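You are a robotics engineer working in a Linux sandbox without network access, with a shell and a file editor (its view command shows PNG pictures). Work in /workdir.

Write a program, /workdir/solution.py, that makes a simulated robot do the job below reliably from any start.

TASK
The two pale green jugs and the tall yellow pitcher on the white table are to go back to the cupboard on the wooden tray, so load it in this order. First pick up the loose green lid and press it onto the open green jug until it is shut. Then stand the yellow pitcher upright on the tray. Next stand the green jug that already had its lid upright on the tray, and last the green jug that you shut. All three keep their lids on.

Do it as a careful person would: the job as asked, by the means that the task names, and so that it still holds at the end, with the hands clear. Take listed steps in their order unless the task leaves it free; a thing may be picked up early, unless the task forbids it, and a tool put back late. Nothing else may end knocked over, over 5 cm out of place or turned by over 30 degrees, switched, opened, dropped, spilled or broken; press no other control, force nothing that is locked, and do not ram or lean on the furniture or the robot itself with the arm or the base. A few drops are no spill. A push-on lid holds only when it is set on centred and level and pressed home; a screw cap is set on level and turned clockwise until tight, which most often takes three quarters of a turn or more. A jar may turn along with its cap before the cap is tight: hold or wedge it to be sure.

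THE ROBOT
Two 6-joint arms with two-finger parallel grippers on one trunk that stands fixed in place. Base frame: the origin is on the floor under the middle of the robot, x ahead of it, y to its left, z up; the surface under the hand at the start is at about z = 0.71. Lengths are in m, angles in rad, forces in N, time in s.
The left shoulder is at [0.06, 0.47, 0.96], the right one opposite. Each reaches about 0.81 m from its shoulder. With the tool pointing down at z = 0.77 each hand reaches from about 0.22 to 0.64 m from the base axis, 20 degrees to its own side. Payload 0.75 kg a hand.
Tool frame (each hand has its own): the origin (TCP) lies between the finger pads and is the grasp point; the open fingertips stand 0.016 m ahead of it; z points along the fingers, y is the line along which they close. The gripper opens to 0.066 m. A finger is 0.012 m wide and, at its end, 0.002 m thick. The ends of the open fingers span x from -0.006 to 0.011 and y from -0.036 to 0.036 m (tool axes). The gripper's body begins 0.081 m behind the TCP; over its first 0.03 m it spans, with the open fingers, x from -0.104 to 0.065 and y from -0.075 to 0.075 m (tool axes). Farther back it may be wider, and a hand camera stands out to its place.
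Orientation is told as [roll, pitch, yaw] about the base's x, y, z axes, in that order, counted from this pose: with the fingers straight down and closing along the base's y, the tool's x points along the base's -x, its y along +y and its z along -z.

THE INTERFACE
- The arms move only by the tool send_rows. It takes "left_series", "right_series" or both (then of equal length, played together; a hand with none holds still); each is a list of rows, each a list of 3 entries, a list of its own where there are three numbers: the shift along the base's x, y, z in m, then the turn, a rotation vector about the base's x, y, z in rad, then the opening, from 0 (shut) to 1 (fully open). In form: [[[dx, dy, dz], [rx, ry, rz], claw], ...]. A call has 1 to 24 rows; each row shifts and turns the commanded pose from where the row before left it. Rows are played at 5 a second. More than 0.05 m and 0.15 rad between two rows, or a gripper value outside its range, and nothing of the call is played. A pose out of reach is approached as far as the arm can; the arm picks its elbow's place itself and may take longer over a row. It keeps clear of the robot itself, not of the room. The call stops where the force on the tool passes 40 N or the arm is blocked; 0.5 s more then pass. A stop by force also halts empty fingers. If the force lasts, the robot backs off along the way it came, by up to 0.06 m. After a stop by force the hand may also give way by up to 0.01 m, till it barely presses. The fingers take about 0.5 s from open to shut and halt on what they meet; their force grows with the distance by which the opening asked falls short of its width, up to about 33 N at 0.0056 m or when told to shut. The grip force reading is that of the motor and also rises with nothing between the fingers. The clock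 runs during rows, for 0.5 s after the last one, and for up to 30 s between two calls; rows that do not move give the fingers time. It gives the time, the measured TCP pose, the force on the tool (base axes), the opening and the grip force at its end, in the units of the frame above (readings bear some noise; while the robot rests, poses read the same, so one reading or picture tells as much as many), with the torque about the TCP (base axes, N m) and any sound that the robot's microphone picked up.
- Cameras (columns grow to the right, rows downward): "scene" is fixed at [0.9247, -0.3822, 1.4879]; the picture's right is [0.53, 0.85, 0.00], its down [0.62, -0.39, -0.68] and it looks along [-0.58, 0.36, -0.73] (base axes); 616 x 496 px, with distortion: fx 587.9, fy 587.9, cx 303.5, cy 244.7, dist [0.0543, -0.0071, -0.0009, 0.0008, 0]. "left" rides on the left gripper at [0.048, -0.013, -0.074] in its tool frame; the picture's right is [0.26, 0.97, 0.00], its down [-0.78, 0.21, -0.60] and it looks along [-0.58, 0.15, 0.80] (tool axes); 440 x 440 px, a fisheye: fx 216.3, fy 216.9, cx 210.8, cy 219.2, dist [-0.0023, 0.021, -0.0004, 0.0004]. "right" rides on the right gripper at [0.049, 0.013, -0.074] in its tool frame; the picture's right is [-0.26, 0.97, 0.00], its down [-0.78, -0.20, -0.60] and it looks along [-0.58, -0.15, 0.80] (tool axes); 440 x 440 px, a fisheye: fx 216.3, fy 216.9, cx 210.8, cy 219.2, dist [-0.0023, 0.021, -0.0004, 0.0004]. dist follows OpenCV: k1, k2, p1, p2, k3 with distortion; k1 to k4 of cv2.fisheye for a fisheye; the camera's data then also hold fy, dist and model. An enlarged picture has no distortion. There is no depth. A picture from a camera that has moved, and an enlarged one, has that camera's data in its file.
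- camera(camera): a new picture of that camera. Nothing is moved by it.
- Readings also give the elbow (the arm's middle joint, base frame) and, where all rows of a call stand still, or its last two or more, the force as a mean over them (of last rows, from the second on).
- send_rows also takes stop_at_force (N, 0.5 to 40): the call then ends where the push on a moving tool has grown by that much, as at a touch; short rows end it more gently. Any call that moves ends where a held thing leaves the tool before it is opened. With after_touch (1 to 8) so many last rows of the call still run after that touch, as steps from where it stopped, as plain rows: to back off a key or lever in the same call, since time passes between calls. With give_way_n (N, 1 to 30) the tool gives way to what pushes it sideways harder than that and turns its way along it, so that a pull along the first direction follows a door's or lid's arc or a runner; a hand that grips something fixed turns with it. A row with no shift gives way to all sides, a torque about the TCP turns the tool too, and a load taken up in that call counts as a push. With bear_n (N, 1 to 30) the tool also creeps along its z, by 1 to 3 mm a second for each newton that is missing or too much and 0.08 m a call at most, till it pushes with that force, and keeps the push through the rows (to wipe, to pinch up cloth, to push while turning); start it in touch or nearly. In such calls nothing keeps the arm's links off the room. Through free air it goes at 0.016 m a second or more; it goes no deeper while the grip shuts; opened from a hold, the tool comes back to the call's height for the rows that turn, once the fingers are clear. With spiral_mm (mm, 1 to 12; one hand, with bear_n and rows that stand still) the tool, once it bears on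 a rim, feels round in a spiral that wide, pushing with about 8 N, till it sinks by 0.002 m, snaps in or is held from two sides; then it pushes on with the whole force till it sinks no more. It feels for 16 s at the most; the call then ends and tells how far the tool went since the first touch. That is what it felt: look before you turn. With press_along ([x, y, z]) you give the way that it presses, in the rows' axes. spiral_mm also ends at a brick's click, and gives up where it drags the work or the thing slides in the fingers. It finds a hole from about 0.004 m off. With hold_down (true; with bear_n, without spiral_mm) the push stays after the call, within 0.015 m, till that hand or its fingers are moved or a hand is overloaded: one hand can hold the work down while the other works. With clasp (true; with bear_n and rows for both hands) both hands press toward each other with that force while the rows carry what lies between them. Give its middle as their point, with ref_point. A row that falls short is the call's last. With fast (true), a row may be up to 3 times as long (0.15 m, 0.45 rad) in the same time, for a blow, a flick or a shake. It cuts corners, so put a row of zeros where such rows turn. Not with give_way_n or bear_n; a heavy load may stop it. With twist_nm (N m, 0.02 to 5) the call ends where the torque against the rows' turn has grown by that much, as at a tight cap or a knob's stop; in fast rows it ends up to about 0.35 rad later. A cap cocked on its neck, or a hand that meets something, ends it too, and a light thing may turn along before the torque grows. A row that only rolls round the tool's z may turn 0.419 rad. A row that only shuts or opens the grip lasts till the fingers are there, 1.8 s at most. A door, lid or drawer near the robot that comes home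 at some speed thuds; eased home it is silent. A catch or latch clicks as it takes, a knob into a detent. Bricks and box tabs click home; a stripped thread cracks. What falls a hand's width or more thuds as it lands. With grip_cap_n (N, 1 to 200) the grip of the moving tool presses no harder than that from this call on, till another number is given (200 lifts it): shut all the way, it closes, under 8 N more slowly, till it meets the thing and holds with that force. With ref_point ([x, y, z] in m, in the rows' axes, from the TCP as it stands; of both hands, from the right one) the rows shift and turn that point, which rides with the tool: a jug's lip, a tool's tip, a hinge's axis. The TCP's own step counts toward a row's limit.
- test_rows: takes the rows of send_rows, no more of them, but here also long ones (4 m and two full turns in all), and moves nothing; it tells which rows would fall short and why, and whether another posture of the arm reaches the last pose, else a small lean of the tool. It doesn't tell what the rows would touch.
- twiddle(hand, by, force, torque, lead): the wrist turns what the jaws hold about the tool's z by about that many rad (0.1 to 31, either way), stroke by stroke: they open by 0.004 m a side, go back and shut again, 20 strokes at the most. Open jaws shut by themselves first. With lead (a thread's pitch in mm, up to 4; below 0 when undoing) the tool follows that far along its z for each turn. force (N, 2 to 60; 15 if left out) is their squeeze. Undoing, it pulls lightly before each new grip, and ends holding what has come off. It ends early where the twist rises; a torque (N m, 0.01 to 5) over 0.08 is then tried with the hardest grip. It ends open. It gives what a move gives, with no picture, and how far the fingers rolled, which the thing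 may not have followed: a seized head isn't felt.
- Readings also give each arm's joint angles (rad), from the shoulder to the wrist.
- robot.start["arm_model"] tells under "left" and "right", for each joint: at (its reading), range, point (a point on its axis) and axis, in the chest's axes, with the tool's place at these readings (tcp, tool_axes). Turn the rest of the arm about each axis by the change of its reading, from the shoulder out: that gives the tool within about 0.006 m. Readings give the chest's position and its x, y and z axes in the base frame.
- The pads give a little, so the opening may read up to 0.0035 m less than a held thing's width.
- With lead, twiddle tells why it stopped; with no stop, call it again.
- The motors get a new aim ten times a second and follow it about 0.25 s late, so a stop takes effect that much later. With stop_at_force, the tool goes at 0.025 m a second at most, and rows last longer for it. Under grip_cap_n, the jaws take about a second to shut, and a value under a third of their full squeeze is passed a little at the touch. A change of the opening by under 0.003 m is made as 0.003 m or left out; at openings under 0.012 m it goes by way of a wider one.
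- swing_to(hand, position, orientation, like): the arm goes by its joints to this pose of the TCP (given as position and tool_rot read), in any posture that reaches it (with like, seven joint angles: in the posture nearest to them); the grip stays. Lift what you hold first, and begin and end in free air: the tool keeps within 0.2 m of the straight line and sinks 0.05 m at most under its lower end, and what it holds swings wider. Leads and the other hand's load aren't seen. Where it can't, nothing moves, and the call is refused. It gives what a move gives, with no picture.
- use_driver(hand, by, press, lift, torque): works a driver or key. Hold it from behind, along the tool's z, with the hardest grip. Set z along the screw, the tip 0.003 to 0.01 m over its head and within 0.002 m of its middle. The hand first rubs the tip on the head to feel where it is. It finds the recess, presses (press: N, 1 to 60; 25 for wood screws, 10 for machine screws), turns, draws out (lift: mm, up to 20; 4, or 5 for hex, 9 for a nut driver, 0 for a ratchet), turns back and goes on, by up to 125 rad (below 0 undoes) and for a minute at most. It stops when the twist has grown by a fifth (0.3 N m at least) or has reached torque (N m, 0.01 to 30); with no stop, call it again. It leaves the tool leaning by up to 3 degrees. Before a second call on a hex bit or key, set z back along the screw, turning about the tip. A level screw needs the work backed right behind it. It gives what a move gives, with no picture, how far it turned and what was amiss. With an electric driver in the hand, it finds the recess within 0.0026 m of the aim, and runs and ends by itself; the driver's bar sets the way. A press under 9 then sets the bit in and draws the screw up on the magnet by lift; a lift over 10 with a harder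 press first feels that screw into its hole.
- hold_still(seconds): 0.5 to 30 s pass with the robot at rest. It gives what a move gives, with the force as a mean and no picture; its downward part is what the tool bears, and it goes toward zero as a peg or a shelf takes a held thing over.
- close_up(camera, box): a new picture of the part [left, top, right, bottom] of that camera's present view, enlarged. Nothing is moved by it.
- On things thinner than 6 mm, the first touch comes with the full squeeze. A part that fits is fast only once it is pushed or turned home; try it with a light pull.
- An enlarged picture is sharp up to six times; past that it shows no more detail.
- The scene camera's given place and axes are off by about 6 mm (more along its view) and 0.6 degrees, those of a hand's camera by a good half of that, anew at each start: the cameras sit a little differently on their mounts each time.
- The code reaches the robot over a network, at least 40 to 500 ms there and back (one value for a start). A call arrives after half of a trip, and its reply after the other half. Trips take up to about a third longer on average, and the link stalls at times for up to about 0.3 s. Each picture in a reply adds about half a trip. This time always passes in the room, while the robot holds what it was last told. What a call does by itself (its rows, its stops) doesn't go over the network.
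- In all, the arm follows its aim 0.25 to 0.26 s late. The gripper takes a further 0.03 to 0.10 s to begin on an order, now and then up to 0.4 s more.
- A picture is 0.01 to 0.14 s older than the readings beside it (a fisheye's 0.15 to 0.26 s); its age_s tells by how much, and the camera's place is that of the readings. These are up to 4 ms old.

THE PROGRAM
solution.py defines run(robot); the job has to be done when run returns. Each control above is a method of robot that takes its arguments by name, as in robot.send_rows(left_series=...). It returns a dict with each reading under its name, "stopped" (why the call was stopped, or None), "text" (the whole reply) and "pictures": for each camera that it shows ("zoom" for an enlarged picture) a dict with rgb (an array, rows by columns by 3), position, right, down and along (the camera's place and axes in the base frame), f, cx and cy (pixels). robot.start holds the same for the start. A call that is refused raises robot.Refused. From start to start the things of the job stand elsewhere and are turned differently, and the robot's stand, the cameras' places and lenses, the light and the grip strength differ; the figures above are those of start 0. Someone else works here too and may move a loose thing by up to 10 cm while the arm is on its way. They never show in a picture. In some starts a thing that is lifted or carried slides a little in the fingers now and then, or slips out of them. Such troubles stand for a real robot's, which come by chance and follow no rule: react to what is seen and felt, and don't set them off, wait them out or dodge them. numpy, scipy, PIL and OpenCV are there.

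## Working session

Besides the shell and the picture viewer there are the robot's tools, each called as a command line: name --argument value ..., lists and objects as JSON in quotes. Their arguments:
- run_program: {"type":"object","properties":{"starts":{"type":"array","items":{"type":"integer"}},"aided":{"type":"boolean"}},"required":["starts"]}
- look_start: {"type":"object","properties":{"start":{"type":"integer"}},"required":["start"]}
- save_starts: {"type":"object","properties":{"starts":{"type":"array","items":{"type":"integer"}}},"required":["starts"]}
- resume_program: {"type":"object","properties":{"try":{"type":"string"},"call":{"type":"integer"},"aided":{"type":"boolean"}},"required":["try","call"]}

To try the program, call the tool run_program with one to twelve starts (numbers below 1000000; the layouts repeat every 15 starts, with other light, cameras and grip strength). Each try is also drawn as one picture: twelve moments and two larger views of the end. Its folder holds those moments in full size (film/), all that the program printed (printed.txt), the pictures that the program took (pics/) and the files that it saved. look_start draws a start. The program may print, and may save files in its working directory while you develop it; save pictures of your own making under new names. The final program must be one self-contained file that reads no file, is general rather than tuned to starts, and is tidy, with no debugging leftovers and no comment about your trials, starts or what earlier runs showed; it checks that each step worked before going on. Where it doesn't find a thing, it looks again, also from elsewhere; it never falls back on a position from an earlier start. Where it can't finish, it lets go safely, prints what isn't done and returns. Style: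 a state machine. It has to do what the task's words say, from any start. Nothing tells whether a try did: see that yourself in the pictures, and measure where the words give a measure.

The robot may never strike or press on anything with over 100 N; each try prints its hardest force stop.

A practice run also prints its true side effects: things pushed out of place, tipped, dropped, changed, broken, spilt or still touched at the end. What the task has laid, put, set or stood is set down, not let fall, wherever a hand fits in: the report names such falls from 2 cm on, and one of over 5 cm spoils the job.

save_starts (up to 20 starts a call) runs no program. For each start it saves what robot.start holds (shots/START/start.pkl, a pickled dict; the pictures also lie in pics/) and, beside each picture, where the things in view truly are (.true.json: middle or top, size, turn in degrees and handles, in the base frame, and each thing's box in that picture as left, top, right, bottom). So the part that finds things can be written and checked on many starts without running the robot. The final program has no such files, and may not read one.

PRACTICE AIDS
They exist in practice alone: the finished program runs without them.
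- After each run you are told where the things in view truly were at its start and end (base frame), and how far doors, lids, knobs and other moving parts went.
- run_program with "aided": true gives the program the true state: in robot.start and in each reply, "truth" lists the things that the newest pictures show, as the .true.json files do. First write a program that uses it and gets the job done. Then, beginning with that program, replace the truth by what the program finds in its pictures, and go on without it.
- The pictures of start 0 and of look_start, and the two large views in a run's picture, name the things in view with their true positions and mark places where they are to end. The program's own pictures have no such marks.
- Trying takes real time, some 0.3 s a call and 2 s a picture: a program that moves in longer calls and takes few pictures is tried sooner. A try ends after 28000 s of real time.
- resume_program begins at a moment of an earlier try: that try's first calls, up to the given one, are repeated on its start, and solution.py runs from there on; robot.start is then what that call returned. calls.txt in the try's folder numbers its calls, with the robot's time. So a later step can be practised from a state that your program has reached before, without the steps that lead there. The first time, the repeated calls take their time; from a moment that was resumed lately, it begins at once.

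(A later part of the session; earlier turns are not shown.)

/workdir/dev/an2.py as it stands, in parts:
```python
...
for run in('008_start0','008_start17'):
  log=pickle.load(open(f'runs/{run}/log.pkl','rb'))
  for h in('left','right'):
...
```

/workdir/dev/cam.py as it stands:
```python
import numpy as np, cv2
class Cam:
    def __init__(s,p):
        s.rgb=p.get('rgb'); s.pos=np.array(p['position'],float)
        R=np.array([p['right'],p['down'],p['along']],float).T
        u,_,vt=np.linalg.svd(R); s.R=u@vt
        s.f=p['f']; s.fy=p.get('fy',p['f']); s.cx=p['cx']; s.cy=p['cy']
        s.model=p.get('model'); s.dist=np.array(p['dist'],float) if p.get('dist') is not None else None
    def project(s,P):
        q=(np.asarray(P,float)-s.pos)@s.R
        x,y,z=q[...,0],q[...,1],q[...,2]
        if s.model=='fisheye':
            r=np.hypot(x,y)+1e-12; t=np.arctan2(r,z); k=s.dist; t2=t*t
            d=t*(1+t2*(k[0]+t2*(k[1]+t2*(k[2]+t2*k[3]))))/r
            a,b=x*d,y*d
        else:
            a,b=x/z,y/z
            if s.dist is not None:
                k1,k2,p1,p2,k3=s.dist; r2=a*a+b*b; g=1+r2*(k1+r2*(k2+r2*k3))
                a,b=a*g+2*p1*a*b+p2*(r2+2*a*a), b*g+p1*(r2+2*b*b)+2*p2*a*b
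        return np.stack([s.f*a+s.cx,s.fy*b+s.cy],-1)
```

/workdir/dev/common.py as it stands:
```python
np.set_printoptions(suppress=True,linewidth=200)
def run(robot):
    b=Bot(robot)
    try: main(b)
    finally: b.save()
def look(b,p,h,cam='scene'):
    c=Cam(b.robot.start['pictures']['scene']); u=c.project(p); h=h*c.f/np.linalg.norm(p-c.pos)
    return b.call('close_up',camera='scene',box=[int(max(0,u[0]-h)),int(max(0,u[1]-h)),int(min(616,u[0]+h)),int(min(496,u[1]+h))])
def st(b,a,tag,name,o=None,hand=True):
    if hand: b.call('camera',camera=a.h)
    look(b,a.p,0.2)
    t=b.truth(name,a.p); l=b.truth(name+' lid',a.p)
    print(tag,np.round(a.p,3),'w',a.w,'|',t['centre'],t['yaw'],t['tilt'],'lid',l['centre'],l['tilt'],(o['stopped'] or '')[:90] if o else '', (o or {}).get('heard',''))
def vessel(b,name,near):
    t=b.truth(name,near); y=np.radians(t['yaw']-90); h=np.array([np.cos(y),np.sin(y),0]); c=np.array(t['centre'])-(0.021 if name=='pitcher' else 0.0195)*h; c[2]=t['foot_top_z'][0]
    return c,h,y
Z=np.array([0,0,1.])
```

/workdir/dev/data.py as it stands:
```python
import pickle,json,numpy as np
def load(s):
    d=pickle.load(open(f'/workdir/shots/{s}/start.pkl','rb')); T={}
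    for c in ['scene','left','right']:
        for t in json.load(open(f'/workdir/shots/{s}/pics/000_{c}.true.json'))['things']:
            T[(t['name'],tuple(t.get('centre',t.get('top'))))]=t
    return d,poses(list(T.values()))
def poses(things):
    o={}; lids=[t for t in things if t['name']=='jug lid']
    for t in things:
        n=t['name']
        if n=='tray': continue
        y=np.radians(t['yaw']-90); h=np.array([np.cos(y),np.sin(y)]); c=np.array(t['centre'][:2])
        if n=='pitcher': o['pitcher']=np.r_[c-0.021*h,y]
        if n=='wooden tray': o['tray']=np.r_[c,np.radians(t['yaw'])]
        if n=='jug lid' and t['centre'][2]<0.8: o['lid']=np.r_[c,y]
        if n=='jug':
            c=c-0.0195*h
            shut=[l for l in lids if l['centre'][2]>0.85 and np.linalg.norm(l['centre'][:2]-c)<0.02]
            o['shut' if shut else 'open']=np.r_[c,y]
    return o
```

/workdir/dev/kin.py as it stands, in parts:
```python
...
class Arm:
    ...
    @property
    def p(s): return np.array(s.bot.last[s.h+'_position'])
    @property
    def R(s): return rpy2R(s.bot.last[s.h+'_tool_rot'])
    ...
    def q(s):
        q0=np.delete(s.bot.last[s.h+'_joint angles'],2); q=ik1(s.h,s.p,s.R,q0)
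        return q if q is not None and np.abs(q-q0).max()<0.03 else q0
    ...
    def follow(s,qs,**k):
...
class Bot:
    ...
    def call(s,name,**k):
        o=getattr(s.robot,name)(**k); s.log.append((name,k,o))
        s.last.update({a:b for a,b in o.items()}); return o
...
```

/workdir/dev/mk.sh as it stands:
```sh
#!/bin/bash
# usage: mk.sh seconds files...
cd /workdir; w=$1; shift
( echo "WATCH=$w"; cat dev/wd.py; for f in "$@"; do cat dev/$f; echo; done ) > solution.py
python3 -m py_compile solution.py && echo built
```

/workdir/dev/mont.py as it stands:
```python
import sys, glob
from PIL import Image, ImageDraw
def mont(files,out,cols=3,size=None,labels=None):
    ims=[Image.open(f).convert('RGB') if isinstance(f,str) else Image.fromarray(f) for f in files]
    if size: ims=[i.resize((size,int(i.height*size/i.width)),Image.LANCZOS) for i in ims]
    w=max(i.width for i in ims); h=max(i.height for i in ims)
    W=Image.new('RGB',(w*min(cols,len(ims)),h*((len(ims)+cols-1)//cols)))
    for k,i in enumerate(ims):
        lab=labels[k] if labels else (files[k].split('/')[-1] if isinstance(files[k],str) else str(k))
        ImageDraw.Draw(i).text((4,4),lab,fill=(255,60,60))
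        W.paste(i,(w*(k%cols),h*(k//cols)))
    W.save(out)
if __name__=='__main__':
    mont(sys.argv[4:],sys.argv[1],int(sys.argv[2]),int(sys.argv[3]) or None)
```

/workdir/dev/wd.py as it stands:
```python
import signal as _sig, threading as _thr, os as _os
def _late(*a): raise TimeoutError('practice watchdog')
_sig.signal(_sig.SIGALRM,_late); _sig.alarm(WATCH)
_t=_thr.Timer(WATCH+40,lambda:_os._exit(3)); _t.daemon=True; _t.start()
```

View /workdir/tmp/a.png

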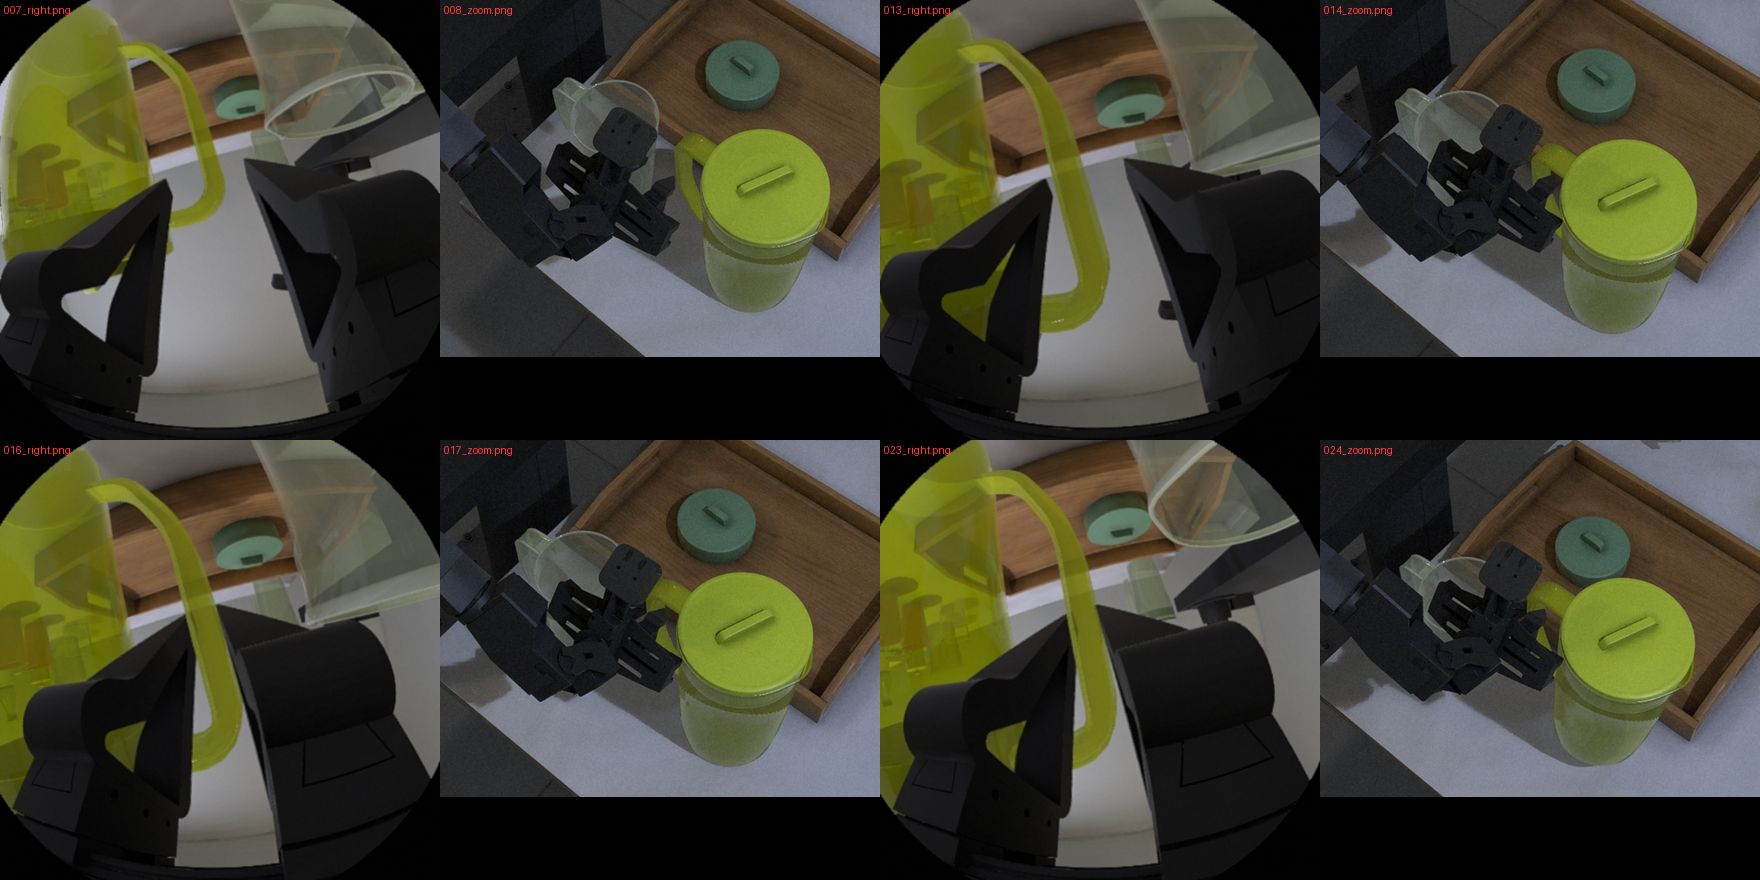

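```bash
cd /workdir; python3 - <<'EOF'
import sys; sys.path.insert(0,'dev')
import numpy as np, cv2, pickle
from data import *; from mont import mont
ims=[]
def ch(rgb):
    L=np.log(cv2.GaussianBlur(rgb.astype(np.float32),(0,0),0.8)+6)
    g=lambda x,a,b: np.repeat(np.clip((x-a)/(b-a)*255,0,255).astype(np.uint8)[...,None],3,2)
    return [rgb,g(L[...,1]-L[...,0],-.4,.4),g(L[...,1]-L[...,2],-.25,.35),g(L[...,1]-(L[...,0]+L[...,2])/2,-.12,.2)]
ims+=ch(load(14)[0]['pictures']['scene']['rgb'])
ims+=ch(load(5)[0]['pictures']['scene']['rgb'])
ims+=ch(load(3)[0]['pictures']['right']['rgb'])
mont(ims,'tmp/a.png',4,480)
EOF
```

```text
(no output)
```

View /workdir/tmp/a.png

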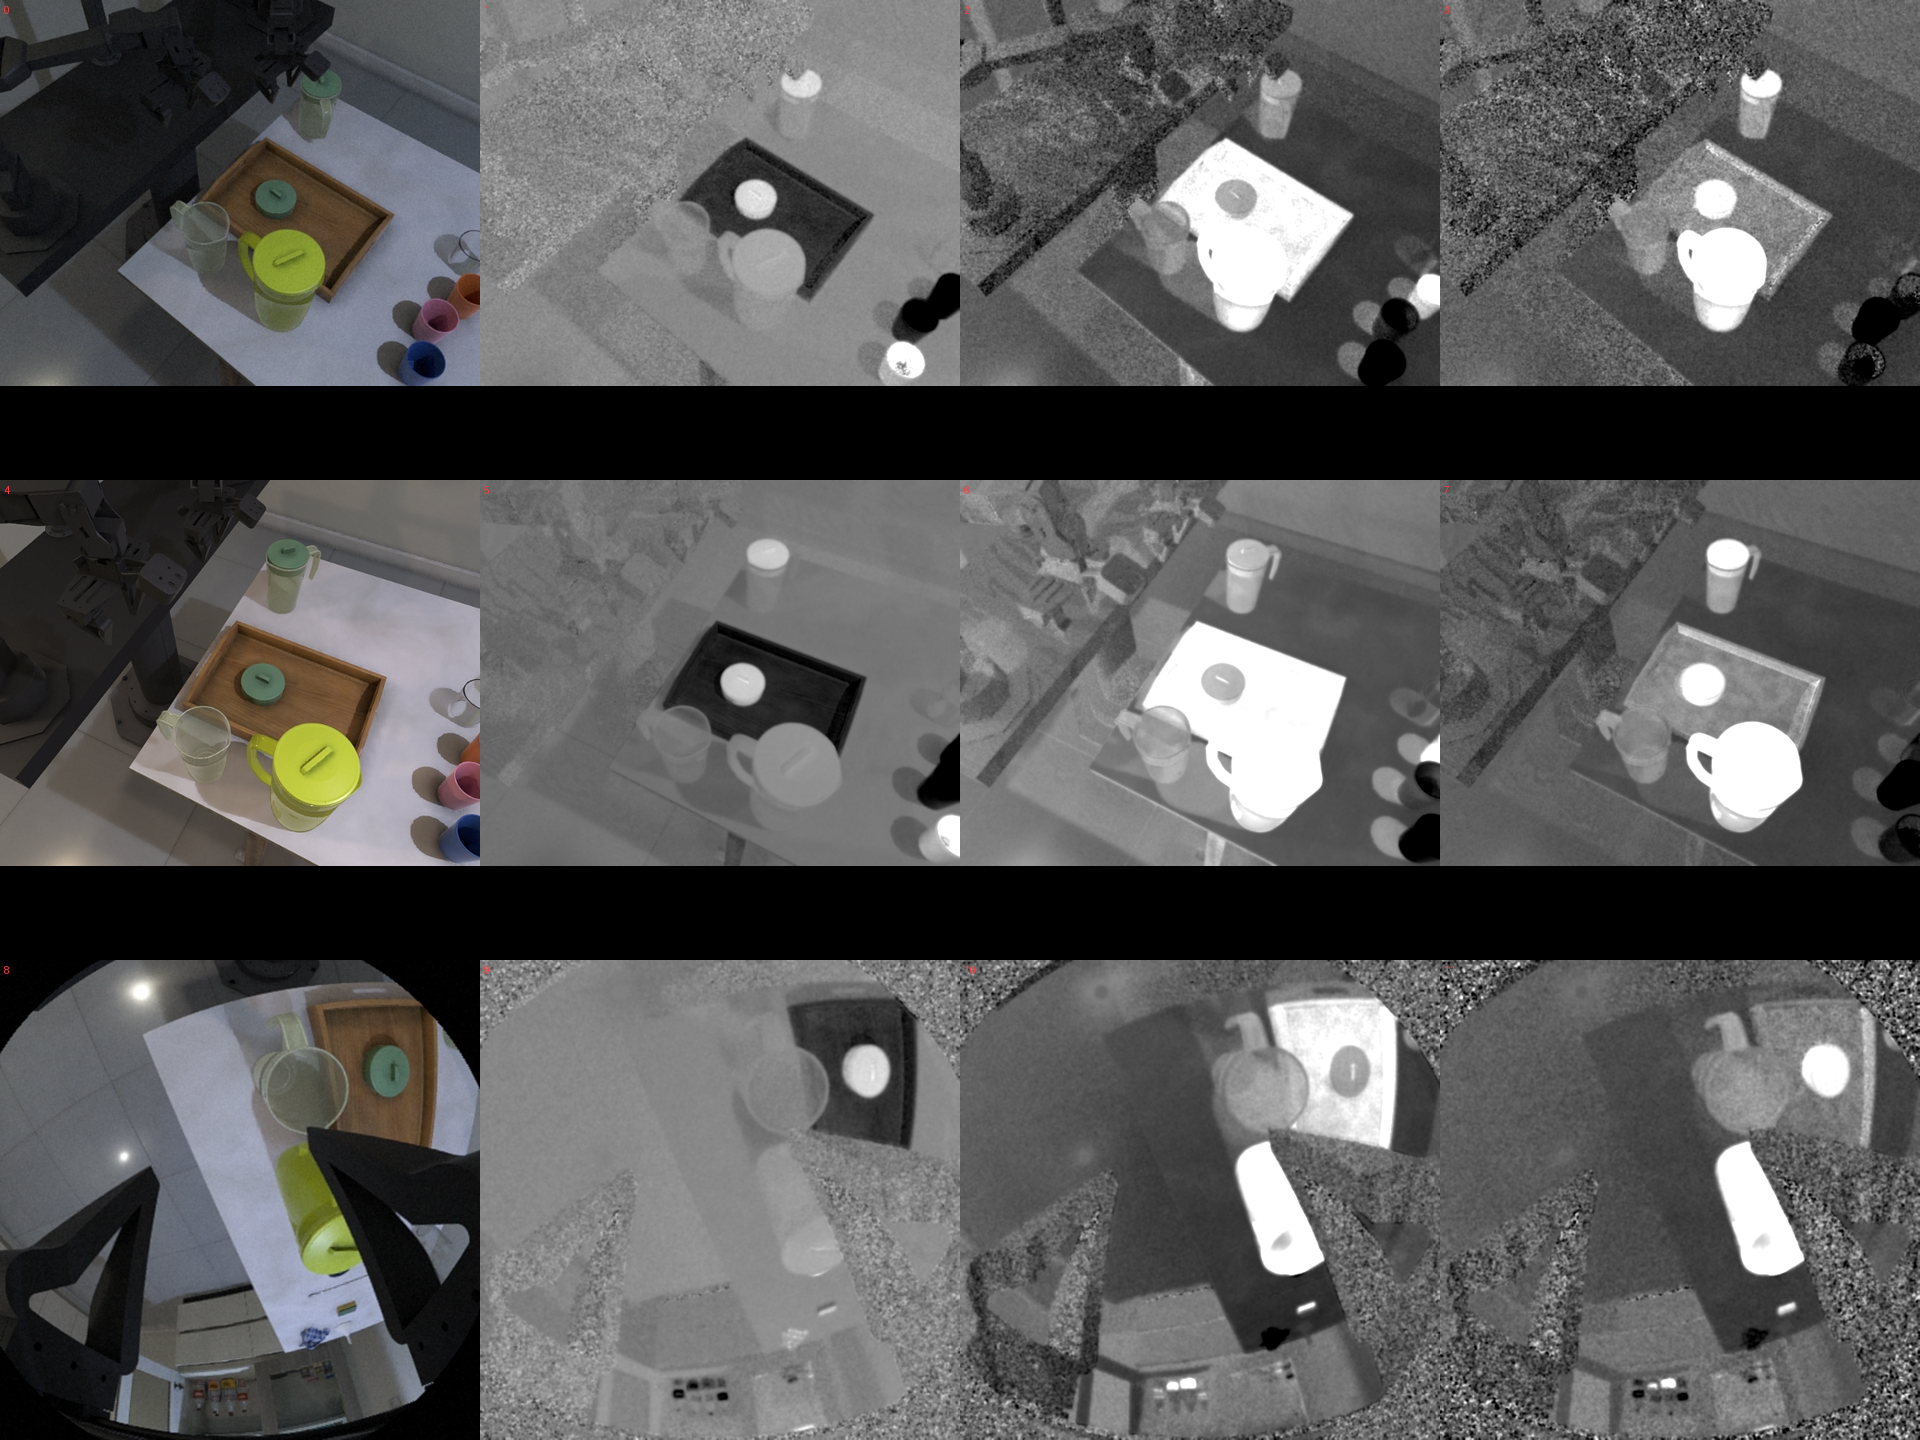

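```bash
cd /workdir; cat > dev/probe7.py <<'EOF'
def main(b):
    park=np.array([-0.3,-0.6,1.8,0,1.7,0])
    for a in(b.left,b.right):
        q0=a.q; q=q0.copy(); q[1:]=park[1:]
        for q1 in (q,park):
            q0=a.q; n=int(np.abs(q1-q0).max()/0.1)+1; a.follow([q0+(q1-q0)*(j+1)/n for j in range(n)])
    b.call('camera',camera='scene')
    for t in b.last['truth']:
        if t['name'] in('jug','pitcher','wooden tray') or (t['name']=='jug lid' and t['centre'][2]<0.8):
            look(b,np.array(t['centre'])+[0,0,0.01],max(t['size'])*0.7)
EOF
dev/mk.sh 200 cam.py kin.py common.py probe7.py
```

```text
built
```

run_program --starts '[16,32,20,22,24,26,27,28]' --aided true

```text
start 16: the program ran to its end; ended at 15 s after 8 calls; force stops 0; side effects: none; picture: runs/010_start16/film.png
truly, at the start (base frame, m): jug middle [0.43, -0.374, 0.797], turned -90.0 degrees; pitcher middle [0.639, -0.364, 0.826], turned -90.0 degrees; tray top [0.54, -0.144, 0.719], turned 0.0 degrees; jug middle [0.402, 0.113, 0.797], turned 146.0 degrees; jug lid middle [0.391, 0.097, 0.882], turned 146.0 degrees; jug lid middle [0.48, -0.144, 0.745], turned -90.0 degrees; pitcher lid middle [0.66, -0.364, 0.938], turned -90.0 degrees; wooden tray middle [0.54, -0.144, 0.741], turned 0.0 degrees
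truly, at the end (base frame, m): jug middle [0.43, -0.374, 0.797], turned -90.0 degrees; pitcher middle [0.639, -0.364, 0.826], turned -90.0 degrees; tray top [0.54, -0.144, 0.719], turned 0.0 degrees; jug middle [0.402, 0.113, 0.797], turned 146.0 degrees

start 32: the program ran to its end; ended at 15 s after 8 calls; force stops 0; side effects: none; picture: runs/010_start32/film.png
truly, at the start (base frame, m): jug middle [0.338, -0.14, 0.797], turned -135.0 degrees; pitcher middle [0.493, -0.281, 0.826], turned -135.0 degrees; tray top [0.578, -0.055, 0.719], turned -45.0 degrees; jug middle [0.662, 0.242, 0.797], turned -34.0 degrees; pitcher lid middle [0.508, -0.296, 0.938], turned -135.0 degrees; jug lid middle [0.536, -0.013, 0.745], turned -135.0 degrees; jug lid middle [0.672, 0.258, 0.882], turned -34.0 degrees; wooden tray middle [0.578, -0.055, 0.741], turned -45.0 degrees
truly, at the end (base frame, m): jug middle [0.338, -0.14, 0.797], turned -135.0 degrees; pitcher middle [0.493, -0.281, 0.826], turned -135.0 degrees; tray top [0.578, -0.055, 0.719], turned -45.0 degrees; jug middle [0.662, 0.242, 0.797], turned -34.0 degrees; pitcher lid middle [0.508, -0.296, 0.938], turned -135.0 degrees

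start 20: the program ran to its end; ended at 12 s after 8 calls; force stops 0; side effects: none; picture: runs/010_start20/film.png
truly, at the start (base frame, m): jug middle [0.431, -0.39, 0.797], turned -90.0 degrees; pitcher middle [0.639, -0.38, 0.826], turned -90.0 degrees; tray top [0.54, -0.16, 0.719], turned 0.0 degrees; jug middle [0.422, 0.143, 0.797], turned 143.0 degrees; jug lid middle [0.41, 0.127, 0.882], turned 143.0 degrees; jug lid middle [0.48, -0.16, 0.745], turned -90.0 degrees; pitcher lid middle [0.66, -0.38, 0.938], turned -90.0 degrees; wooden tray middle [0.54, -0.16, 0.741], turned 0.0 degrees
truly, at the end (base frame, m): jug middle [0.431, -0.39, 0.797], turned -90.0 degrees; pitcher middle [0.639, -0.38, 0.826], turned -90.0 degrees; tray top [0.54, -0.16, 0.719], turned 0.0 degrees; jug middle [0.422, 0.143, 0.797], turned 143.0 degrees

start 22: the program ran to its end; ended at 14 s after 8 calls; force stops 0; side effects: none; picture: runs/010_start22/film.png
truly, at the start (base frame, m): jug middle [0.302, -0.095, 0.797], turned -135.0 degrees; pitcher middle [0.456, -0.235, 0.826], turned -135.0 degrees; tray top [0.542, -0.01, 0.719], turned -45.0 degrees; jug middle [0.611, 0.333, 0.797], turned 129.0 degrees; pitcher lid middle [0.471, -0.25, 0.938], turned -135.0 degrees; jug lid middle [0.499, 0.033, 0.745], turned -135.0 degrees; jug lid middle [0.596, 0.32, 0.882], turned 129.0 degrees
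truly, at the end (base frame, m): jug middle [0.302, -0.095, 0.797], turned -135.0 degrees; pitcher middle [0.456, -0.235, 0.826], turned -135.0 degrees; tray top [0.542, -0.01, 0.719], turned -45.0 degrees; jug middle [0.611, 0.333, 0.797], turned 129.0 degrees; pitcher lid middle [0.471, -0.25, 0.938], turned -135.0 degrees

start 24: the program ran to its end; ended at 11 s after 8 calls; force stops 0; side effects: none; picture: runs/010_start24/film.png
truly, at the start (base frame, m): jug middle [0.431, -0.394, 0.797], turned -90.0 degrees; pitcher middle [0.639, -0.384, 0.826], turned -90.0 degrees; tray top [0.54, -0.164, 0.719], turned 0.0 degrees; jug middle [0.393, 0.135, 0.797], turned -132.0 degrees; jug lid middle [0.407, 0.122, 0.882], turned -132.0 degrees; pitcher lid middle [0.66, -0.384, 0.938], turned -90.0 degrees; jug lid middle [0.48, -0.164, 0.745], turned -90.0 degrees; wooden tray middle [0.54, -0.164, 0.741], turned 0.0 degrees
truly, at the end (base frame, m): jug middle [0.431, -0.394, 0.797], turned -90.0 degrees; pitcher middle [0.639, -0.384, 0.826], turned -90.0 degrees; tray top [0.54, -0.164, 0.719], turned 0.0 degrees; jug middle [0.393, 0.135, 0.797], turned -132.0 degrees

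start 26: the program ran to its end; ended at 12 s after 8 calls; force stops 0; side effects: none; picture: runs/010_start26/film.png
truly, at the start (base frame, m): jug middle [0.296, -0.101, 0.797], turned -135.0 degrees; pitcher middle [0.45, -0.241, 0.826], turned -135.0 degrees; tray top [0.536, -0.015, 0.719], turned -45.0 degrees; jug middle [0.692, 0.332, 0.797], turned 111.0 degrees; pitcher lid middle [0.465, -0.256, 0.938], turned -135.0 degrees; jug lid middle [0.494, 0.027, 0.745], turned -135.0 degrees; wooden tray middle [0.536, -0.015, 0.741], turned -45.0 degrees
truly, at the end (base frame, m): jug middle [0.296, -0.101, 0.797], turned -135.0 degrees; pitcher middle [0.45, -0.241, 0.826], turned -135.0 degrees; tray top [0.536, -0.015, 0.719], turned -45.0 degrees; jug middle [0.692, 0.332, 0.797], turned 111.0 degrees; pitcher lid middle [0.465, -0.256, 0.938], turned -135.0 degrees

start 27: the program ran to its end; ended at 12 s after 8 calls; force stops 0; side effects: none; picture: runs/010_start27/film.png
truly, at the start (base frame, m): jug middle [0.431, -0.333, 0.797], turned -90.0 degrees; pitcher middle [0.639, -0.323, 0.826], turned -90.0 degrees; tray top [0.54, -0.103, 0.719], turned 0.0 degrees; jug middle [0.414, 0.158, 0.797], turned 8.0 degrees; jug lid middle [0.411, 0.177, 0.882], turned 8.0 degrees; jug lid middle [0.48, -0.103, 0.745], turned -90.0 degrees; pitcher lid middle [0.66, -0.323, 0.938], turned -90.0 degrees; wooden tray middle [0.54, -0.103, 0.741], turned 0.0 degrees
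truly, at the end (base frame, m): jug middle [0.431, -0.333, 0.797], turned -90.0 degrees; pitcher middle [0.639, -0.323, 0.826], turned -90.0 degrees; tray top [0.54, -0.103, 0.719], turned 0.0 degrees; jug middle [0.414, 0.158, 0.797], turned 8.0 degrees

start 28: the program ran to its end; ended at 13 s after 8 calls; force stops 0; side effects: none; picture: runs/010_start28/film.png
truly, at the start (base frame, m): jug middle [0.43, -0.298, 0.797], turned -90.0 degrees; pitcher middle [0.639, -0.288, 0.826], turned -90.0 degrees; tray top [0.54, -0.068, 0.719], turned 0.0 degrees; jug middle [0.394, 0.232, 0.797], turned -127.0 degrees; jug lid middle [0.409, 0.22, 0.882], turned -127.0 degrees; jug lid middle [0.48, -0.068, 0.745], turned -90.0 degrees; wooden tray middle [0.54, -0.068, 0.741], turned 0.0 degrees; pitcher lid middle [0.66, -0.288, 0.938], turned -90.0 degrees
truly, at the end (base frame, m): jug middle [0.43, -0.298, 0.797], turned -90.0 degrees; pitcher middle [0.639, -0.288, 0.826], turned -90.0 degrees; tray top [0.54, -0.068, 0.719], turned 0.0 degrees; jug middle [0.394, 0.232, 0.797], turned -127.0 degrees; jug lid middle [0.409, 0.22, 0.882], turned -127.0 degrees
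```

```bash
cd /workdir; cat > dev/p1_base.py <<'EOF'
import cv2
import numpy as np
from scipy.spatial.transform import Rotation

TABLE_Z = 0.71
UP = np.array([0.0, 0.0, 1.0])
DOWN = np.diag([-1.0, 1.0, -1.0])


# ---------------------------------------------------------------- geometry

def rot_y(a):
    c, s = np.cos(a), np.sin(a)
    return np.array([[c, 0, s], [0, 1, 0], [-s, 0, c]])


def rot_z(a):
    c, s = np.cos(a), np.sin(a)
    return np.array([[c, -s, 0], [s, c, 0], [0, 0, 1]])


def turn(vector):
    return Rotation.from_rotvec(vector).as_matrix()


def turn_vector(matrix):
    return Rotation.from_matrix(matrix).as_rotvec()


def wrap(a, period=2 * np.pi):
    return (a + period / 2) % period - period / 2


def norm(v):
    return np.linalg.norm(v, axis=-1)


def unit(v):
    return v / (norm(v)[..., None] + 1e-12)


class Pose:
    """A rigid placement: position p and rotation matrix R."""

    def __init__(self, p=(0, 0, 0), R=np.eye(3)):
        self.p = np.array(p, float)
        self.R = np.array(R, float)

    @staticmethod
    def upright(x, y, z, yaw):
        return Pose((x, y, z), rot_z(yaw))

    def __matmul__(self, other):
        return Pose(self.p + self.R @ other.p, self.R @ other.R)

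    def __call__(self, points):
        return np.asarray(points, float) @ self.R.T + self.p

    def inverse(self):
        return Pose(-self.R.T @ self.p, self.R.T)

    def shifted(self, shift):
        return Pose(self.p + shift, self.R)

    def nudged(self, step):
        """Shifted by step[:3] and turned about its own origin by step[3:]."""
        return Pose(self.p + step[:3], turn(step[3:]) @ self.R)

    def offset_from(self, other):
        """The step that nudges other onto this pose."""
        return np.r_[self.p - other.p, turn_vector(self.R @ other.R.T)]

    @property
    def yaw(self):
        return np.arctan2(self.R[1, 0] - self.R[0, 1], self.R[0, 0] + self.R[1, 1])

    @property
    def tilt(self):
        return np.arccos(np.clip(self.R[2, 2], -1, 1))
EOF
cat > dev/shapes0.py <<'EOF'
class Part:
    """A convex piece of a thing, and the colour cue that marks its outline."""

    def __init__(self, vertices, cue):
        self.vertices = np.asarray(vertices, float)
        self.cue = cue


def lathe(*profile):
    a = np.linspace(0, 2 * np.pi, 60, endpoint=False)
    return np.vstack([np.c_[r * np.cos(a), r * np.sin(a), np.full(len(a), z)] for r, z in profile])


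def slab(half_width, *outline):
    return np.array([(x, y, z) for x, z in outline for y in (-half_width, half_width)])

G=dict(tl=.2,tw=.14,bl=.198,bw=.138,th=.048,gy=.06,gh=.062,
       lr0=.047,lr1=.0495,lr2=.0525,lz2=.026,lz3=.030,lr4=.050,lz4=.033,
       jr0=.040,jr1=.044,jz1=.008,jr2=.050,jz2=.165,jrim=.0515,jrimz=.172,jw=.011,
       jht=.166,jhb=.157,jhc=.078,jho=.097,jhi=.089,jhz=.148,jhk=.105,jhko=.097,jhki=.089,jhe=.055,jheo=.089,jhei=.083,jwe=.009,
       pr0=.054,pr1=.058,pz1=.008,pr2=.066,pz2=.228,pl=.069,plz=.232,plz2=.237,pl3=.066,plz3=.241,pw=.012,
       pht=.220,phb=.208,phc=.098,pho=.118,phi=.106,phz=.198,phk=.115,phko=.115,phki=.104,phe=.06,pheo=.09,phei=.080,phez=.066,pfz=.043,pfz2=.052,psp=.075,pspz=.230)
def build(g):
    S={}
    box=[(sx*a,sy*b,z) for sx in(-1,1) for sy in(-1,1) for a,b,z in((g['bl'],g['bw'],0),(g['tl'],g['tw'],g['th']))]
    S['tray']=[Part(box,'wood')]+[Part([(sx*x,sy*y,z) for x in(g['tl'],g['tl']-.011) for sy in(-1,1) for y,z in((g['tw'],g['th']),(g['gy'],g['gh']))],'wood') for sx in(-1,1)]
    def cap(z): return lathe((g['lr2'],z+g['lz2']),(g['lr2'],z+g['lz3']),(g['lr4'],z+g['lz4']))
    S['lid']=[Part(cap(0),'green'),Part(lathe((g['lr0'],0),(g['lr1'],g['lz2'])),'green')]
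    body=[Part(lathe((g['jr0'],0),(g['jr1'],g['jz1']),(g['jr2'],g['jz2'])),'tint'),
          Part(slab(g['jw'],(.05,g['jht']),(g['jhc'],g['jht']),(g['jho'],g['jhz']),(g['jhi'],g['jhz']),(.05,g['jhb'])),'tint'),
          Part(slab(g['jw'],(g['jho'],g['jhz']),(g['jhi'],g['jhz']),(g['jhko'],g['jhk']),(g['jhki'],g['jhk'])),'tint'),
          Part(np.vstack([slab(g['jw'],(g['jhko'],g['jhk']),(g['jhki'],g['jhk'])),slab(g['jwe'],(g['jheo'],g['jhe']),(g['jhei'],g['jhe']))]),'tint')]
    S['open']=[Part(lathe((g['jrim'],g['jrimz'])),'rim')]+body
    S['shut']=[Part(cap(.147),'green')]+body
    w=g['pw']
    S['pitcher']=[Part(lathe((g['pl'],g['plz']),(g['pl'],g['plz2']),(g['pl3'],g['plz3'])),'yellow'),
          Part(np.vstack([lathe((g['pr0'],0),(g['pr1'],g['pz1']),(g['pr2'],g['pz2'])),[[-g['psp'],0,g['pspz']]]]),'yellow'),
          Part(slab(w,(.064,g['pht']),(g['phc'],g['pht']),(g['pho'],g['phz']),(g['phi'],g['phz']),(.064,g['phb'])),'yellow'),
          Part(slab(w,(g['pho'],g['phz']),(g['phi'],g['phz']),(g['phko'],g['phk']),(g['phki'],g['phk'])),'yellow'),
          Part(slab(w,(g['phko'],g['phk']),(g['phki'],g['phk']),(g['pheo'],g['phe']),(g['phei'],g['phez'])),'yellow'),
          Part(slab(w,(g['pheo'],g['phe']),(g['phei'],g['phez']),(.058,g['pfz']),(.058,g['pfz2'])),'yellow')]
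    return S
SHAPES=build(G)
EOF
cat > dev/see0.py <<'EOF'
CUES = {  # weights on log R, G, B, and the step across an outline that counts as clear
    'wood': ((1.0, -1.0, 0.0), 0.15),
    'green': ((-1.0, 1.0, 0.0), 0.12),
    'yellow': ((-0.5, 1.0, -0.5), 0.15),
    'tint': ((-0.58, 1.0, -0.42), 0.04),
    'rim': ((-0.2, 0.9, -0.2), 0.04),
}


class View:
    """A picture and its camera. frame is the pose that the camera is fixed to."""

    def __init__(self, picture, frame=None):
        self.rgb = cv2.GaussianBlur(picture['rgb'].astype(np.float32), (0, 0), 0.6)
        u, _, vt = np.linalg.svd(np.array([picture[k] for k in ('right', 'down', 'along')], float).T)
        camera = Pose(picture['position'], u @ vt)
        self.frame = camera if frame is None else frame
        self.mount = self.frame.inverse() @ camera
        self.focal = np.array([picture['f'], picture.get('fy', picture['f'])])
        self.centre = np.array([picture['cx'], picture['cy']])
        self.fisheye = picture.get('model') == 'fisheye'
        self.dist = picture.get('dist')
        self.size = np.array(self.rgb.shape[1::-1])
        self.on_hand = frame is not None

    @property
    def camera(self):
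        return self.frame @ self.mount

    def project(self, points):
        """Pixels of points; those behind the camera land far outside the picture."""
        q = self.camera.inverse()(points)
        if self.fisheye:
            radius = norm(q[..., :2]) + 1e-12
            angle = np.arctan2(radius, q[..., 2])
            bent = angle * np.polyval([*self.dist[::-1], 1], angle ** 2)
            xy = q[..., :2] * (np.where(angle < 1.05, bent, 10 * angle) / radius)[..., None]
        else:
            xy = q[..., :2] / np.maximum(q[..., 2:], 1e-4)
            if self.dist is not None:
                k1, k2, p1, p2, k3 = self.dist
                x, y = np.moveaxis(np.clip(xy, -1.5, 1.5), -1, 0)
                r2 = x * x + y * y
                gain = 1 + r2 * (k1 + r2 * (k2 + r2 * k3))
                xy = np.stack([x * gain + 2 * p1 * x * y + p2 * (r2 + 2 * x * x),
                               y * gain + 2 * p2 * x * y + p1 * (r2 + 2 * y * y)], -1)
        return xy * self.focal + self.centre

    def shows(self, pixels, margin=2):
        return np.all((pixels >= margin) & (pixels <= self.size - 1 - margin), axis=-1)

    def colours(self, pixels):
        flat = np.clip(pixels, -5, 2000).astype(np.float32).reshape(len(pixels), -1, 2)
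        out = cv2.remap(self.rgb, flat, None, cv2.INTER_LINEAR, borderMode=cv2.BORDER_REPLICATE)
        return out.reshape(pixels.shape[:-1] + (3,))


def cue_value(colours, cue):
    return np.log(colours + 8.0) @ np.array(CUES[cue][0], np.float32)


def silhouette(vertices, eye):
    """Indices of a convex part's outline as seen from eye, and the inward normals of its sight cone."""
    rays = unit(vertices - eye)
    axis = unit(rays.mean(0))
    side = unit(np.cross(axis, [0.3, 0.9, 0.1]))
    depth = np.maximum(rays @ axis, 0.02)
    flat = np.c_[rays @ side, rays @ np.cross(axis, side)] / depth[:, None]
    ring = cv2.convexHull((flat * 1000).astype(np.float32), returnPoints=False)[:, 0]
    walls = unit(np.cross(rays[ring], rays[np.roll(ring, -1)]))
    return ring, walls * np.sign(np.sum(walls @ axis))


class Outline:
    """Sample points on the visible outline of one part of a thing."""

    def __init__(self, name, cue, points, inward):
        self.name, self.cue, self.points, self.inward = name, cue, points, inward


def outlines(view, shapes, poses, spacing=5.0):
    """The outlines that the things would show in the view, less what they hide of each other."""
    eye = view.camera.p
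    cones = []
    for name, pose in poses.items():
        for part in shapes[name]:
            vertices = pose(part.vertices)
            cones.append((name, part, vertices, *silhouette(vertices, eye)))
    found = []
    for name, part, vertices, ring, walls in cones:
        a, b = vertices[ring], vertices[np.roll(ring, -1)]
        along = np.r_[0, np.cumsum(norm(unit(a - eye) - unit(b - eye)) * view.focal[0])]
        at = np.arange(spacing / 2, along[-1], max(spacing, along[-1] / 200))
        edge = np.searchsorted(along, at) - 1
        share = ((at - along[edge]) / np.diff(along)[edge])[:, None]
        points = a[edge] + (b[edge] - a[edge]) * share
        rays = unit(points - eye)
        keep = view.shows(view.project(points), 4)
        for other_name, other, other_vertices, _, other_walls in cones:
            if other is part and other_name == name:
                continue
            if other_name == name:
                hides = other.cue == part.cue or part.cue == 'tint'
            else:
                hides = norm(other_vertices.mean(0) - eye) < norm(points - eye) if other.cue != 'wood' else False
                hides = hides | (other.cue == 'wood' and part.cue == 'tint') | (other.cue == part.cue)
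            keep &= ~(hides & ((rays @ other_walls.T).min(1) > -1.0 / view.focal[0]))
        if part.cue == 'rim':
            keep &= poses[name].inverse()(points)[:, 0] > -0.038
        if keep.any():
            found.append(Outline(name, part.cue, poses[name].inverse()(points[keep]), walls[edge[keep]]))
            found[-1].src=(shapes[name].index(part),ring[edge[keep]],np.roll(ring,-1)[edge[keep]],share[keep])
    return found


def edge_profiles(view, outline, pose, reach):
    """How much each step of a short line across the outline looks like that outline (0 to 1)."""
    points = pose(outline.points)
    pixels = view.project(points)
    tangent = unit(view.project(points + 1e-4 * unit(np.cross(outline.inward, points - view.camera.p))) - pixels)
    normal = tangent[:, ::-1] * [1, -1]
    normal *= -np.sign(np.sum(normal * (view.project(points + 1e-4 * outline.inward) - pixels), 1))[:, None]
    per_metre = view.focal[0] / np.median(norm(points - view.camera.p))
    gap = int(max(2, round(0.002 * per_metre))) if outline.cue == 'rim' else 2
    steps = np.arange(-reach - gap - 1, reach + gap + 2)
    grid = pixels[:, None, None] + steps[:, None, None] * normal[:, None, None] \
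        + np.array([-1.6, 0, 1.6])[:, None] * tangent[:, None, None]
    colours = view.colours(grid).mean(2)
    value = cue_value(colours, outline.cue)
    value = value[:, :-2] / 4 + value[:, 1:-1] / 2 + value[:, 2:] / 4
    inner, middle, outer = value[:, :-2 * gap], value[:, gap:-gap], value[:, 2 * gap:]
    if outline.cue == 'rim':
        step = middle - 0.7 * np.maximum(inner, outer) - 0.3 * np.minimum(inner, outer)
    else:
        step = inner - outer
    step = np.maximum(step, 0) / CUES[outline.cue][1]
    light = colours.max(2)
    darkest = np.minimum(light[:, :-2 * gap - 2], light[:, 2 * gap + 2:])
    score = step ** 2 / (1 + step ** 2)
    if view.on_hand or outline.cue in ('tint', 'rim'):
        score *= np.clip((darkest - 22) / 12, 0, 1)
    return pixels, normal, score, colours[:, gap + 1:-gap - 1]


def match_edges(view, outline, pose, reach):
    """For each outline point: the picture's nearest clear edge, its normal, and a weight."""
    pixels, normal, score, colours = edge_profiles(view, outline, pose, reach + 4)
    steps = np.arange(-reach - 4, reach + 5)
    rows = np.arange(len(pixels))
    best = 4 + np.argmax((score * np.exp(-0.5 * (steps / (1.5 * reach)) ** 2))[:, 4:-4], 1)
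    near = best[:, None] + np.arange(-4, 5)
    if outline.cue == 'rim':
        mass = score[rows[:, None], near] ** 2 + 1e-9
        offset = mass @ np.arange(-4, 5) / mass.sum(1)
    else:
        strip = colours[rows[:, None], near]
        inner, outer = strip[:, :2].mean(1), strip[:, -2:].mean(1)
        mix = np.einsum('nkc,nc->nk', strip - outer[:, None], inner - outer) / (norm(inner - outer)[:, None] ** 2 + 1)
        offset = np.clip(mix[:, 1:-1], -0.1, 1.1).sum(1) - 3.5
    return pixels + normal * (steps[best] + offset)[:, None], normal, score[rows, best]


def edge_terms(view, outline, pose, match, spread):
    """Weighted residuals of the matches and their gradients by a shift of each point."""
    target, normal, score = match
    points = pose(outline.points)
    pixels = view.project(points)
    slope = np.stack([np.sum((view.project(points + 1e-5 * e) - pixels) * normal, 1) for e in np.eye(3)], 1) / 1e-5
    miss = np.sum((pixels - target) * normal, 1)
    sigma = np.hypot(0.5, norm(slope) * (0.0012 if outline.cue in ('tint', 'yellow') else 0.0004))
    weight = score ** 2 / (1 + (miss / (spread + sigma)) ** 2) ** 2 / sigma ** 2 * min(1, 25 / len(miss))
    return points, miss, slope, weight


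def fit(views, view_sigmas, shapes, poses, sigmas, reaches=(12, 8, 5, 3, 3)):
    """Moves the views' frames and the things' poses, within their priors, onto the edges in the pictures.

    Views that share one frame object move together. Returns the new poses."""
    frames = list({id(v.frame): v.frame for v in views}.values())
    slot = [frames.index(v.frame) for v in views]
    names = list(poses)
    prior = frames + [poses[n] for n in names]
    state = list(prior)
    stiffness = np.concatenate([view_sigmas[slot.index(i)] for i in range(len(frames))]
                               + [sigmas[n] for n in names]) ** -2.0
    for reach in reaches:
        now = dict(zip(names, state[len(frames):]))
        matches = [(view, i, o, match_edges(view, o, now[o.name], reach))
                   for view, i in zip(views, slot) for o in outlines(view, shapes, now)]
        for spread in (reach, reach / 2, reach / 4):
            normal_matrix = np.diag(stiffness)
            gradient = stiffness * np.concatenate([s.offset_from(p) for s, p in zip(state, prior)])
            for view, i, outline, match in matches:
                j = len(frames) + names.index(outline.name)
                points, miss, slope, weight = edge_terms(view, outline, state[j], match, spread)
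                jac = np.c_[-slope, -np.cross(points - state[i].p, slope), slope, np.cross(points - state[j].p, slope)]
                at = np.r_[6 * i:6 * i + 6, 6 * j:6 * j + 6]
                normal_matrix[np.ix_(at, at)] += jac.T @ (jac * weight[:, None])
                gradient[at] += jac.T @ (weight * miss)
            steps = -np.linalg.solve(normal_matrix, gradient).reshape(-1, 6)
            state = [s.nudged(step) for s, step in zip(state, steps)]
            for view, i in zip(views, slot):
                view.frame = state[i]
    return dict(zip(names, state[len(frames):]))
EOF
cat > dev/lab.py <<'EOF'
import sys,pickle,glob,time
sys.path.insert(0,'/workdir/dev')
import data
from mont import mont
def use(*files):
    g=sys._getframe(1).f_globals
    for f in files: exec(compile(open('/workdir/dev/'+f).read(),f,'exec'),g)
    for k,v in g.items(): globals().setdefault(k,v)
    np.set_printoptions(suppress=True,linewidth=200,precision=4)
def truth_poses(things):
    return {k:Pose.upright(v[0],v[1],0.719 if k=='lid' else 0.71,v[2]) for k,v in data.poses(things).items()}
def read_pose(o,h): return Pose(o[h+'_position'],Rotation.from_euler('xyz',o[h+'_tool_rot']).as_matrix()@DOWN)
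def draw(view,shapes,poses,scale=1,gain=1.5,match=False):
    im=cv2.resize(np.clip(view.rgb*gain,0,255).astype(np.uint8),None,fx=scale,fy=scale,interpolation=cv2.INTER_CUBIC)
    for o in outlines(view,shapes,poses):
        for p in view.project(poses[o.name](o.points)):
            cv2.circle(im,tuple(np.round(((p+.5)*scale-.5)*16).astype(int)),12,(255,0,0) if o.cue!='tint' else (0,0,255),-1,cv2.LINE_AA,4)
    return im
EOF
cat > dev/geo.py <<'EOF'
from lab import *
use('p1_base.py','shapes0.py','see0.py')
import os,json
if os.path.exists('tmp/G.json'): G.update(json.load(open('tmp/G.json')))
SHAPES=build(G)
sets=[]
for r in sorted(glob.glob('runs/010_*')):
    log=pickle.load(open(r+'/log.pkl','rb')); T=truth_poses(log[0][2]['truth'])
    base=View([o for n,k,o in log if n=='camera'][0]['pictures']['scene'])
    vs=[View(o['pictures']['zoom']) for n,k,o in log if n=='close_up']
    f0=base.frame; sig={k:np.array([4e-4]*2+[1e-5]*3+[.005]) for k in T}
    T=fit([base],[np.array([.008]*3+[.012]*3)],SHAPES,T,sig,(16,12,8,5,3))
    for v in vs: v.frame=base.frame
    sets.append([r,vs,T,sig,f0])
keys=[k for k in G if k not in('tl','tw','gh','lz2','jz2','pz2','plz','jz1','pz1','jhk','phk')]
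G0=dict(G)
for it in range(int(sys.argv[1])):
    SHAPES=build(G); H=np.eye(len(keys))/0.002**2; g=np.array([G[k]-G0[k] for k in keys])/0.002**2
    dS=[build({**G,k:G[k]+1e-4}) for k in keys]
    for s in sets:
        r,vs,T,sig,f0=s
        T2=fit(vs,[np.array([.008]*3+[.012]*3)]*len(vs),SHAPES,T,sig,(8,4) if it<2 else (4,))
        for v in vs:
            for o in outlines(v,SHAPES,T2):
                m=match_edges(v,o,T2[o.name],8 if it<3 else 5); P,miss,slope,w=edge_terms(v,o,T2[o.name],m,3 if it<3 else 1)
                pi,a,b,sh=o.src; V=SHAPES[o.name][pi].vertices
                J=np.stack([np.sum(((lambda D:D[a]+(D[b]-D[a])*sh)((S[o.name][pi].vertices-V)/1e-4)@T2[o.name].R.T)*slope,1) for S in dS],1)
                H+=J.T@(J*w[:,None]); g+=J.T@(w*miss)
        s.append(T2); s[:]=s[:5]+[T2] if False else s[:5]
        s_T=T2; globals().setdefault('last',{})[r]=T2
    d=-np.linalg.solve(H,g)
    for k,x in zip(keys,d): G[k]+=x
print({k:round(v*1000,1) for k,v in G.items()}); json.dump(G,open('tmp/G.json','w'))
SHAPES=build(G)
for r,vs,T,sig,f0 in sets: print(r,np.round(vs[0].frame.offset_from(f0)*1000,1))
mont([draw(v,SHAPES,last[s[0]]) for s in (sets[1],sets[6]) for v in s[1]][:10],'tmp/a.png',4,480)
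mont([draw(s[1][i],SHAPES,last[s[0]]) for s,i in ((sets[1],0),(sets[1],1),(sets[2],2),(sets[6],1),(sets[6],-1),(sets[6],-2))],'tmp/a.png',3)
EOF
time timeout 500 python3 dev/geo.py 8
```

```text
{'tl': 200.0, 'tw': 140.0, 'bl': np.float64(198.1), 'bw': np.float64(137.1), 'th': np.float64(44.8), 'gy': np.float64(62.4), 'gh': 62.0, 'lr0': np.float64(49.3), 'lr1': np.float64(52.0), 'lr2': np.float64(51.8), 'lz2': 26.0, 'lz3': np.float64(33.0), 'lr4': np.float64(50.0), 'lz4': np.float64(33.0), 'jr0': np.float64(39.2), 'jr1': np.float64(42.9), 'jz1': 8.0, 'jr2': np.float64(51.6), 'jz2': 165.0, 'jrim': np.float64(52.3), 'jrimz': np.float64(172.2), 'jw': np.float64(10.5), 'jht': np.float64(167.9), 'jhb': np.float64(157.1), 'jhc': np.float64(80.0), 'jho': np.float64(96.8), 'jhi': np.float64(88.3), 'jhz': np.float64(151.7), 'jhk': 105.0, 'jhko': np.float64(96.8), 'jhki': np.float64(91.1), 'jhe': np.float64(57.1), 'jheo': np.float64(90.2), 'jhei': np.float64(84.3), 'jwe': np.float64(5.7), 'pr0': np.float64(53.2), 'pr1': np.float64(57.3), 'pz1': 8.0, 'pr2': np.float64(69.0), 'pz2': 228.0, 'pl': np.float64(68.6), 'plz': 232.0, 'plz2': np.float64(237.4), 'pl3': np.float64(67.3), 'plz3': np.float64(239.5), 'pw': np.float64(10.1), 'pht': np.float64(222.9), 'phb': np.float64(208.1), 'phc': np.float64(101.0), 'pho': np.float64(118.6), 'phi': np.float64(106.1), 'phz': np.float64(203.9), 'phk': 115.0, 'phko': np.float64(113.2), 'phki': np.float64(104.6), 'phe': np.float64(67.1), 'pheo': np.float64(88.6), 'phei': np.float64(82.7), 'phez': np.float64(68.2), 'pfz': np.float64(49.8), 'pfz2': np.float64(54.2), 'psp': np.float64(75.0), 'pspz': np.float64(231.0)}
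runs/010_start16 [ 4.5 -0.2  3.6 10.4  6.2 -4.7]
runs/010_start20 [-2.   6.1  3.3  0.2  3.2 11.1]
runs/010_start22 [ -6.5   0.4 -11.9   1.5  -0.    4.9]
runs/010_start24 [ 0.5  4.7 -4.6  1.6 11.4 10.8]
runs/010_start26 [10.8  9.7  3.8  6.3 -1.8  3.3]
runs/010_start27 [  0.5   6.6 -10.    2.9   1.5   1.8]
runs/010_start28 [-6.2  7.1 -3.3  1.  -0.1 -8.3]
runs/010_start32 [-6.9 -3.5 -5.3 11.2 -2.6 -2.6]
real	0m13.675s
user	0m13.556s
sys	0m0.184s
```

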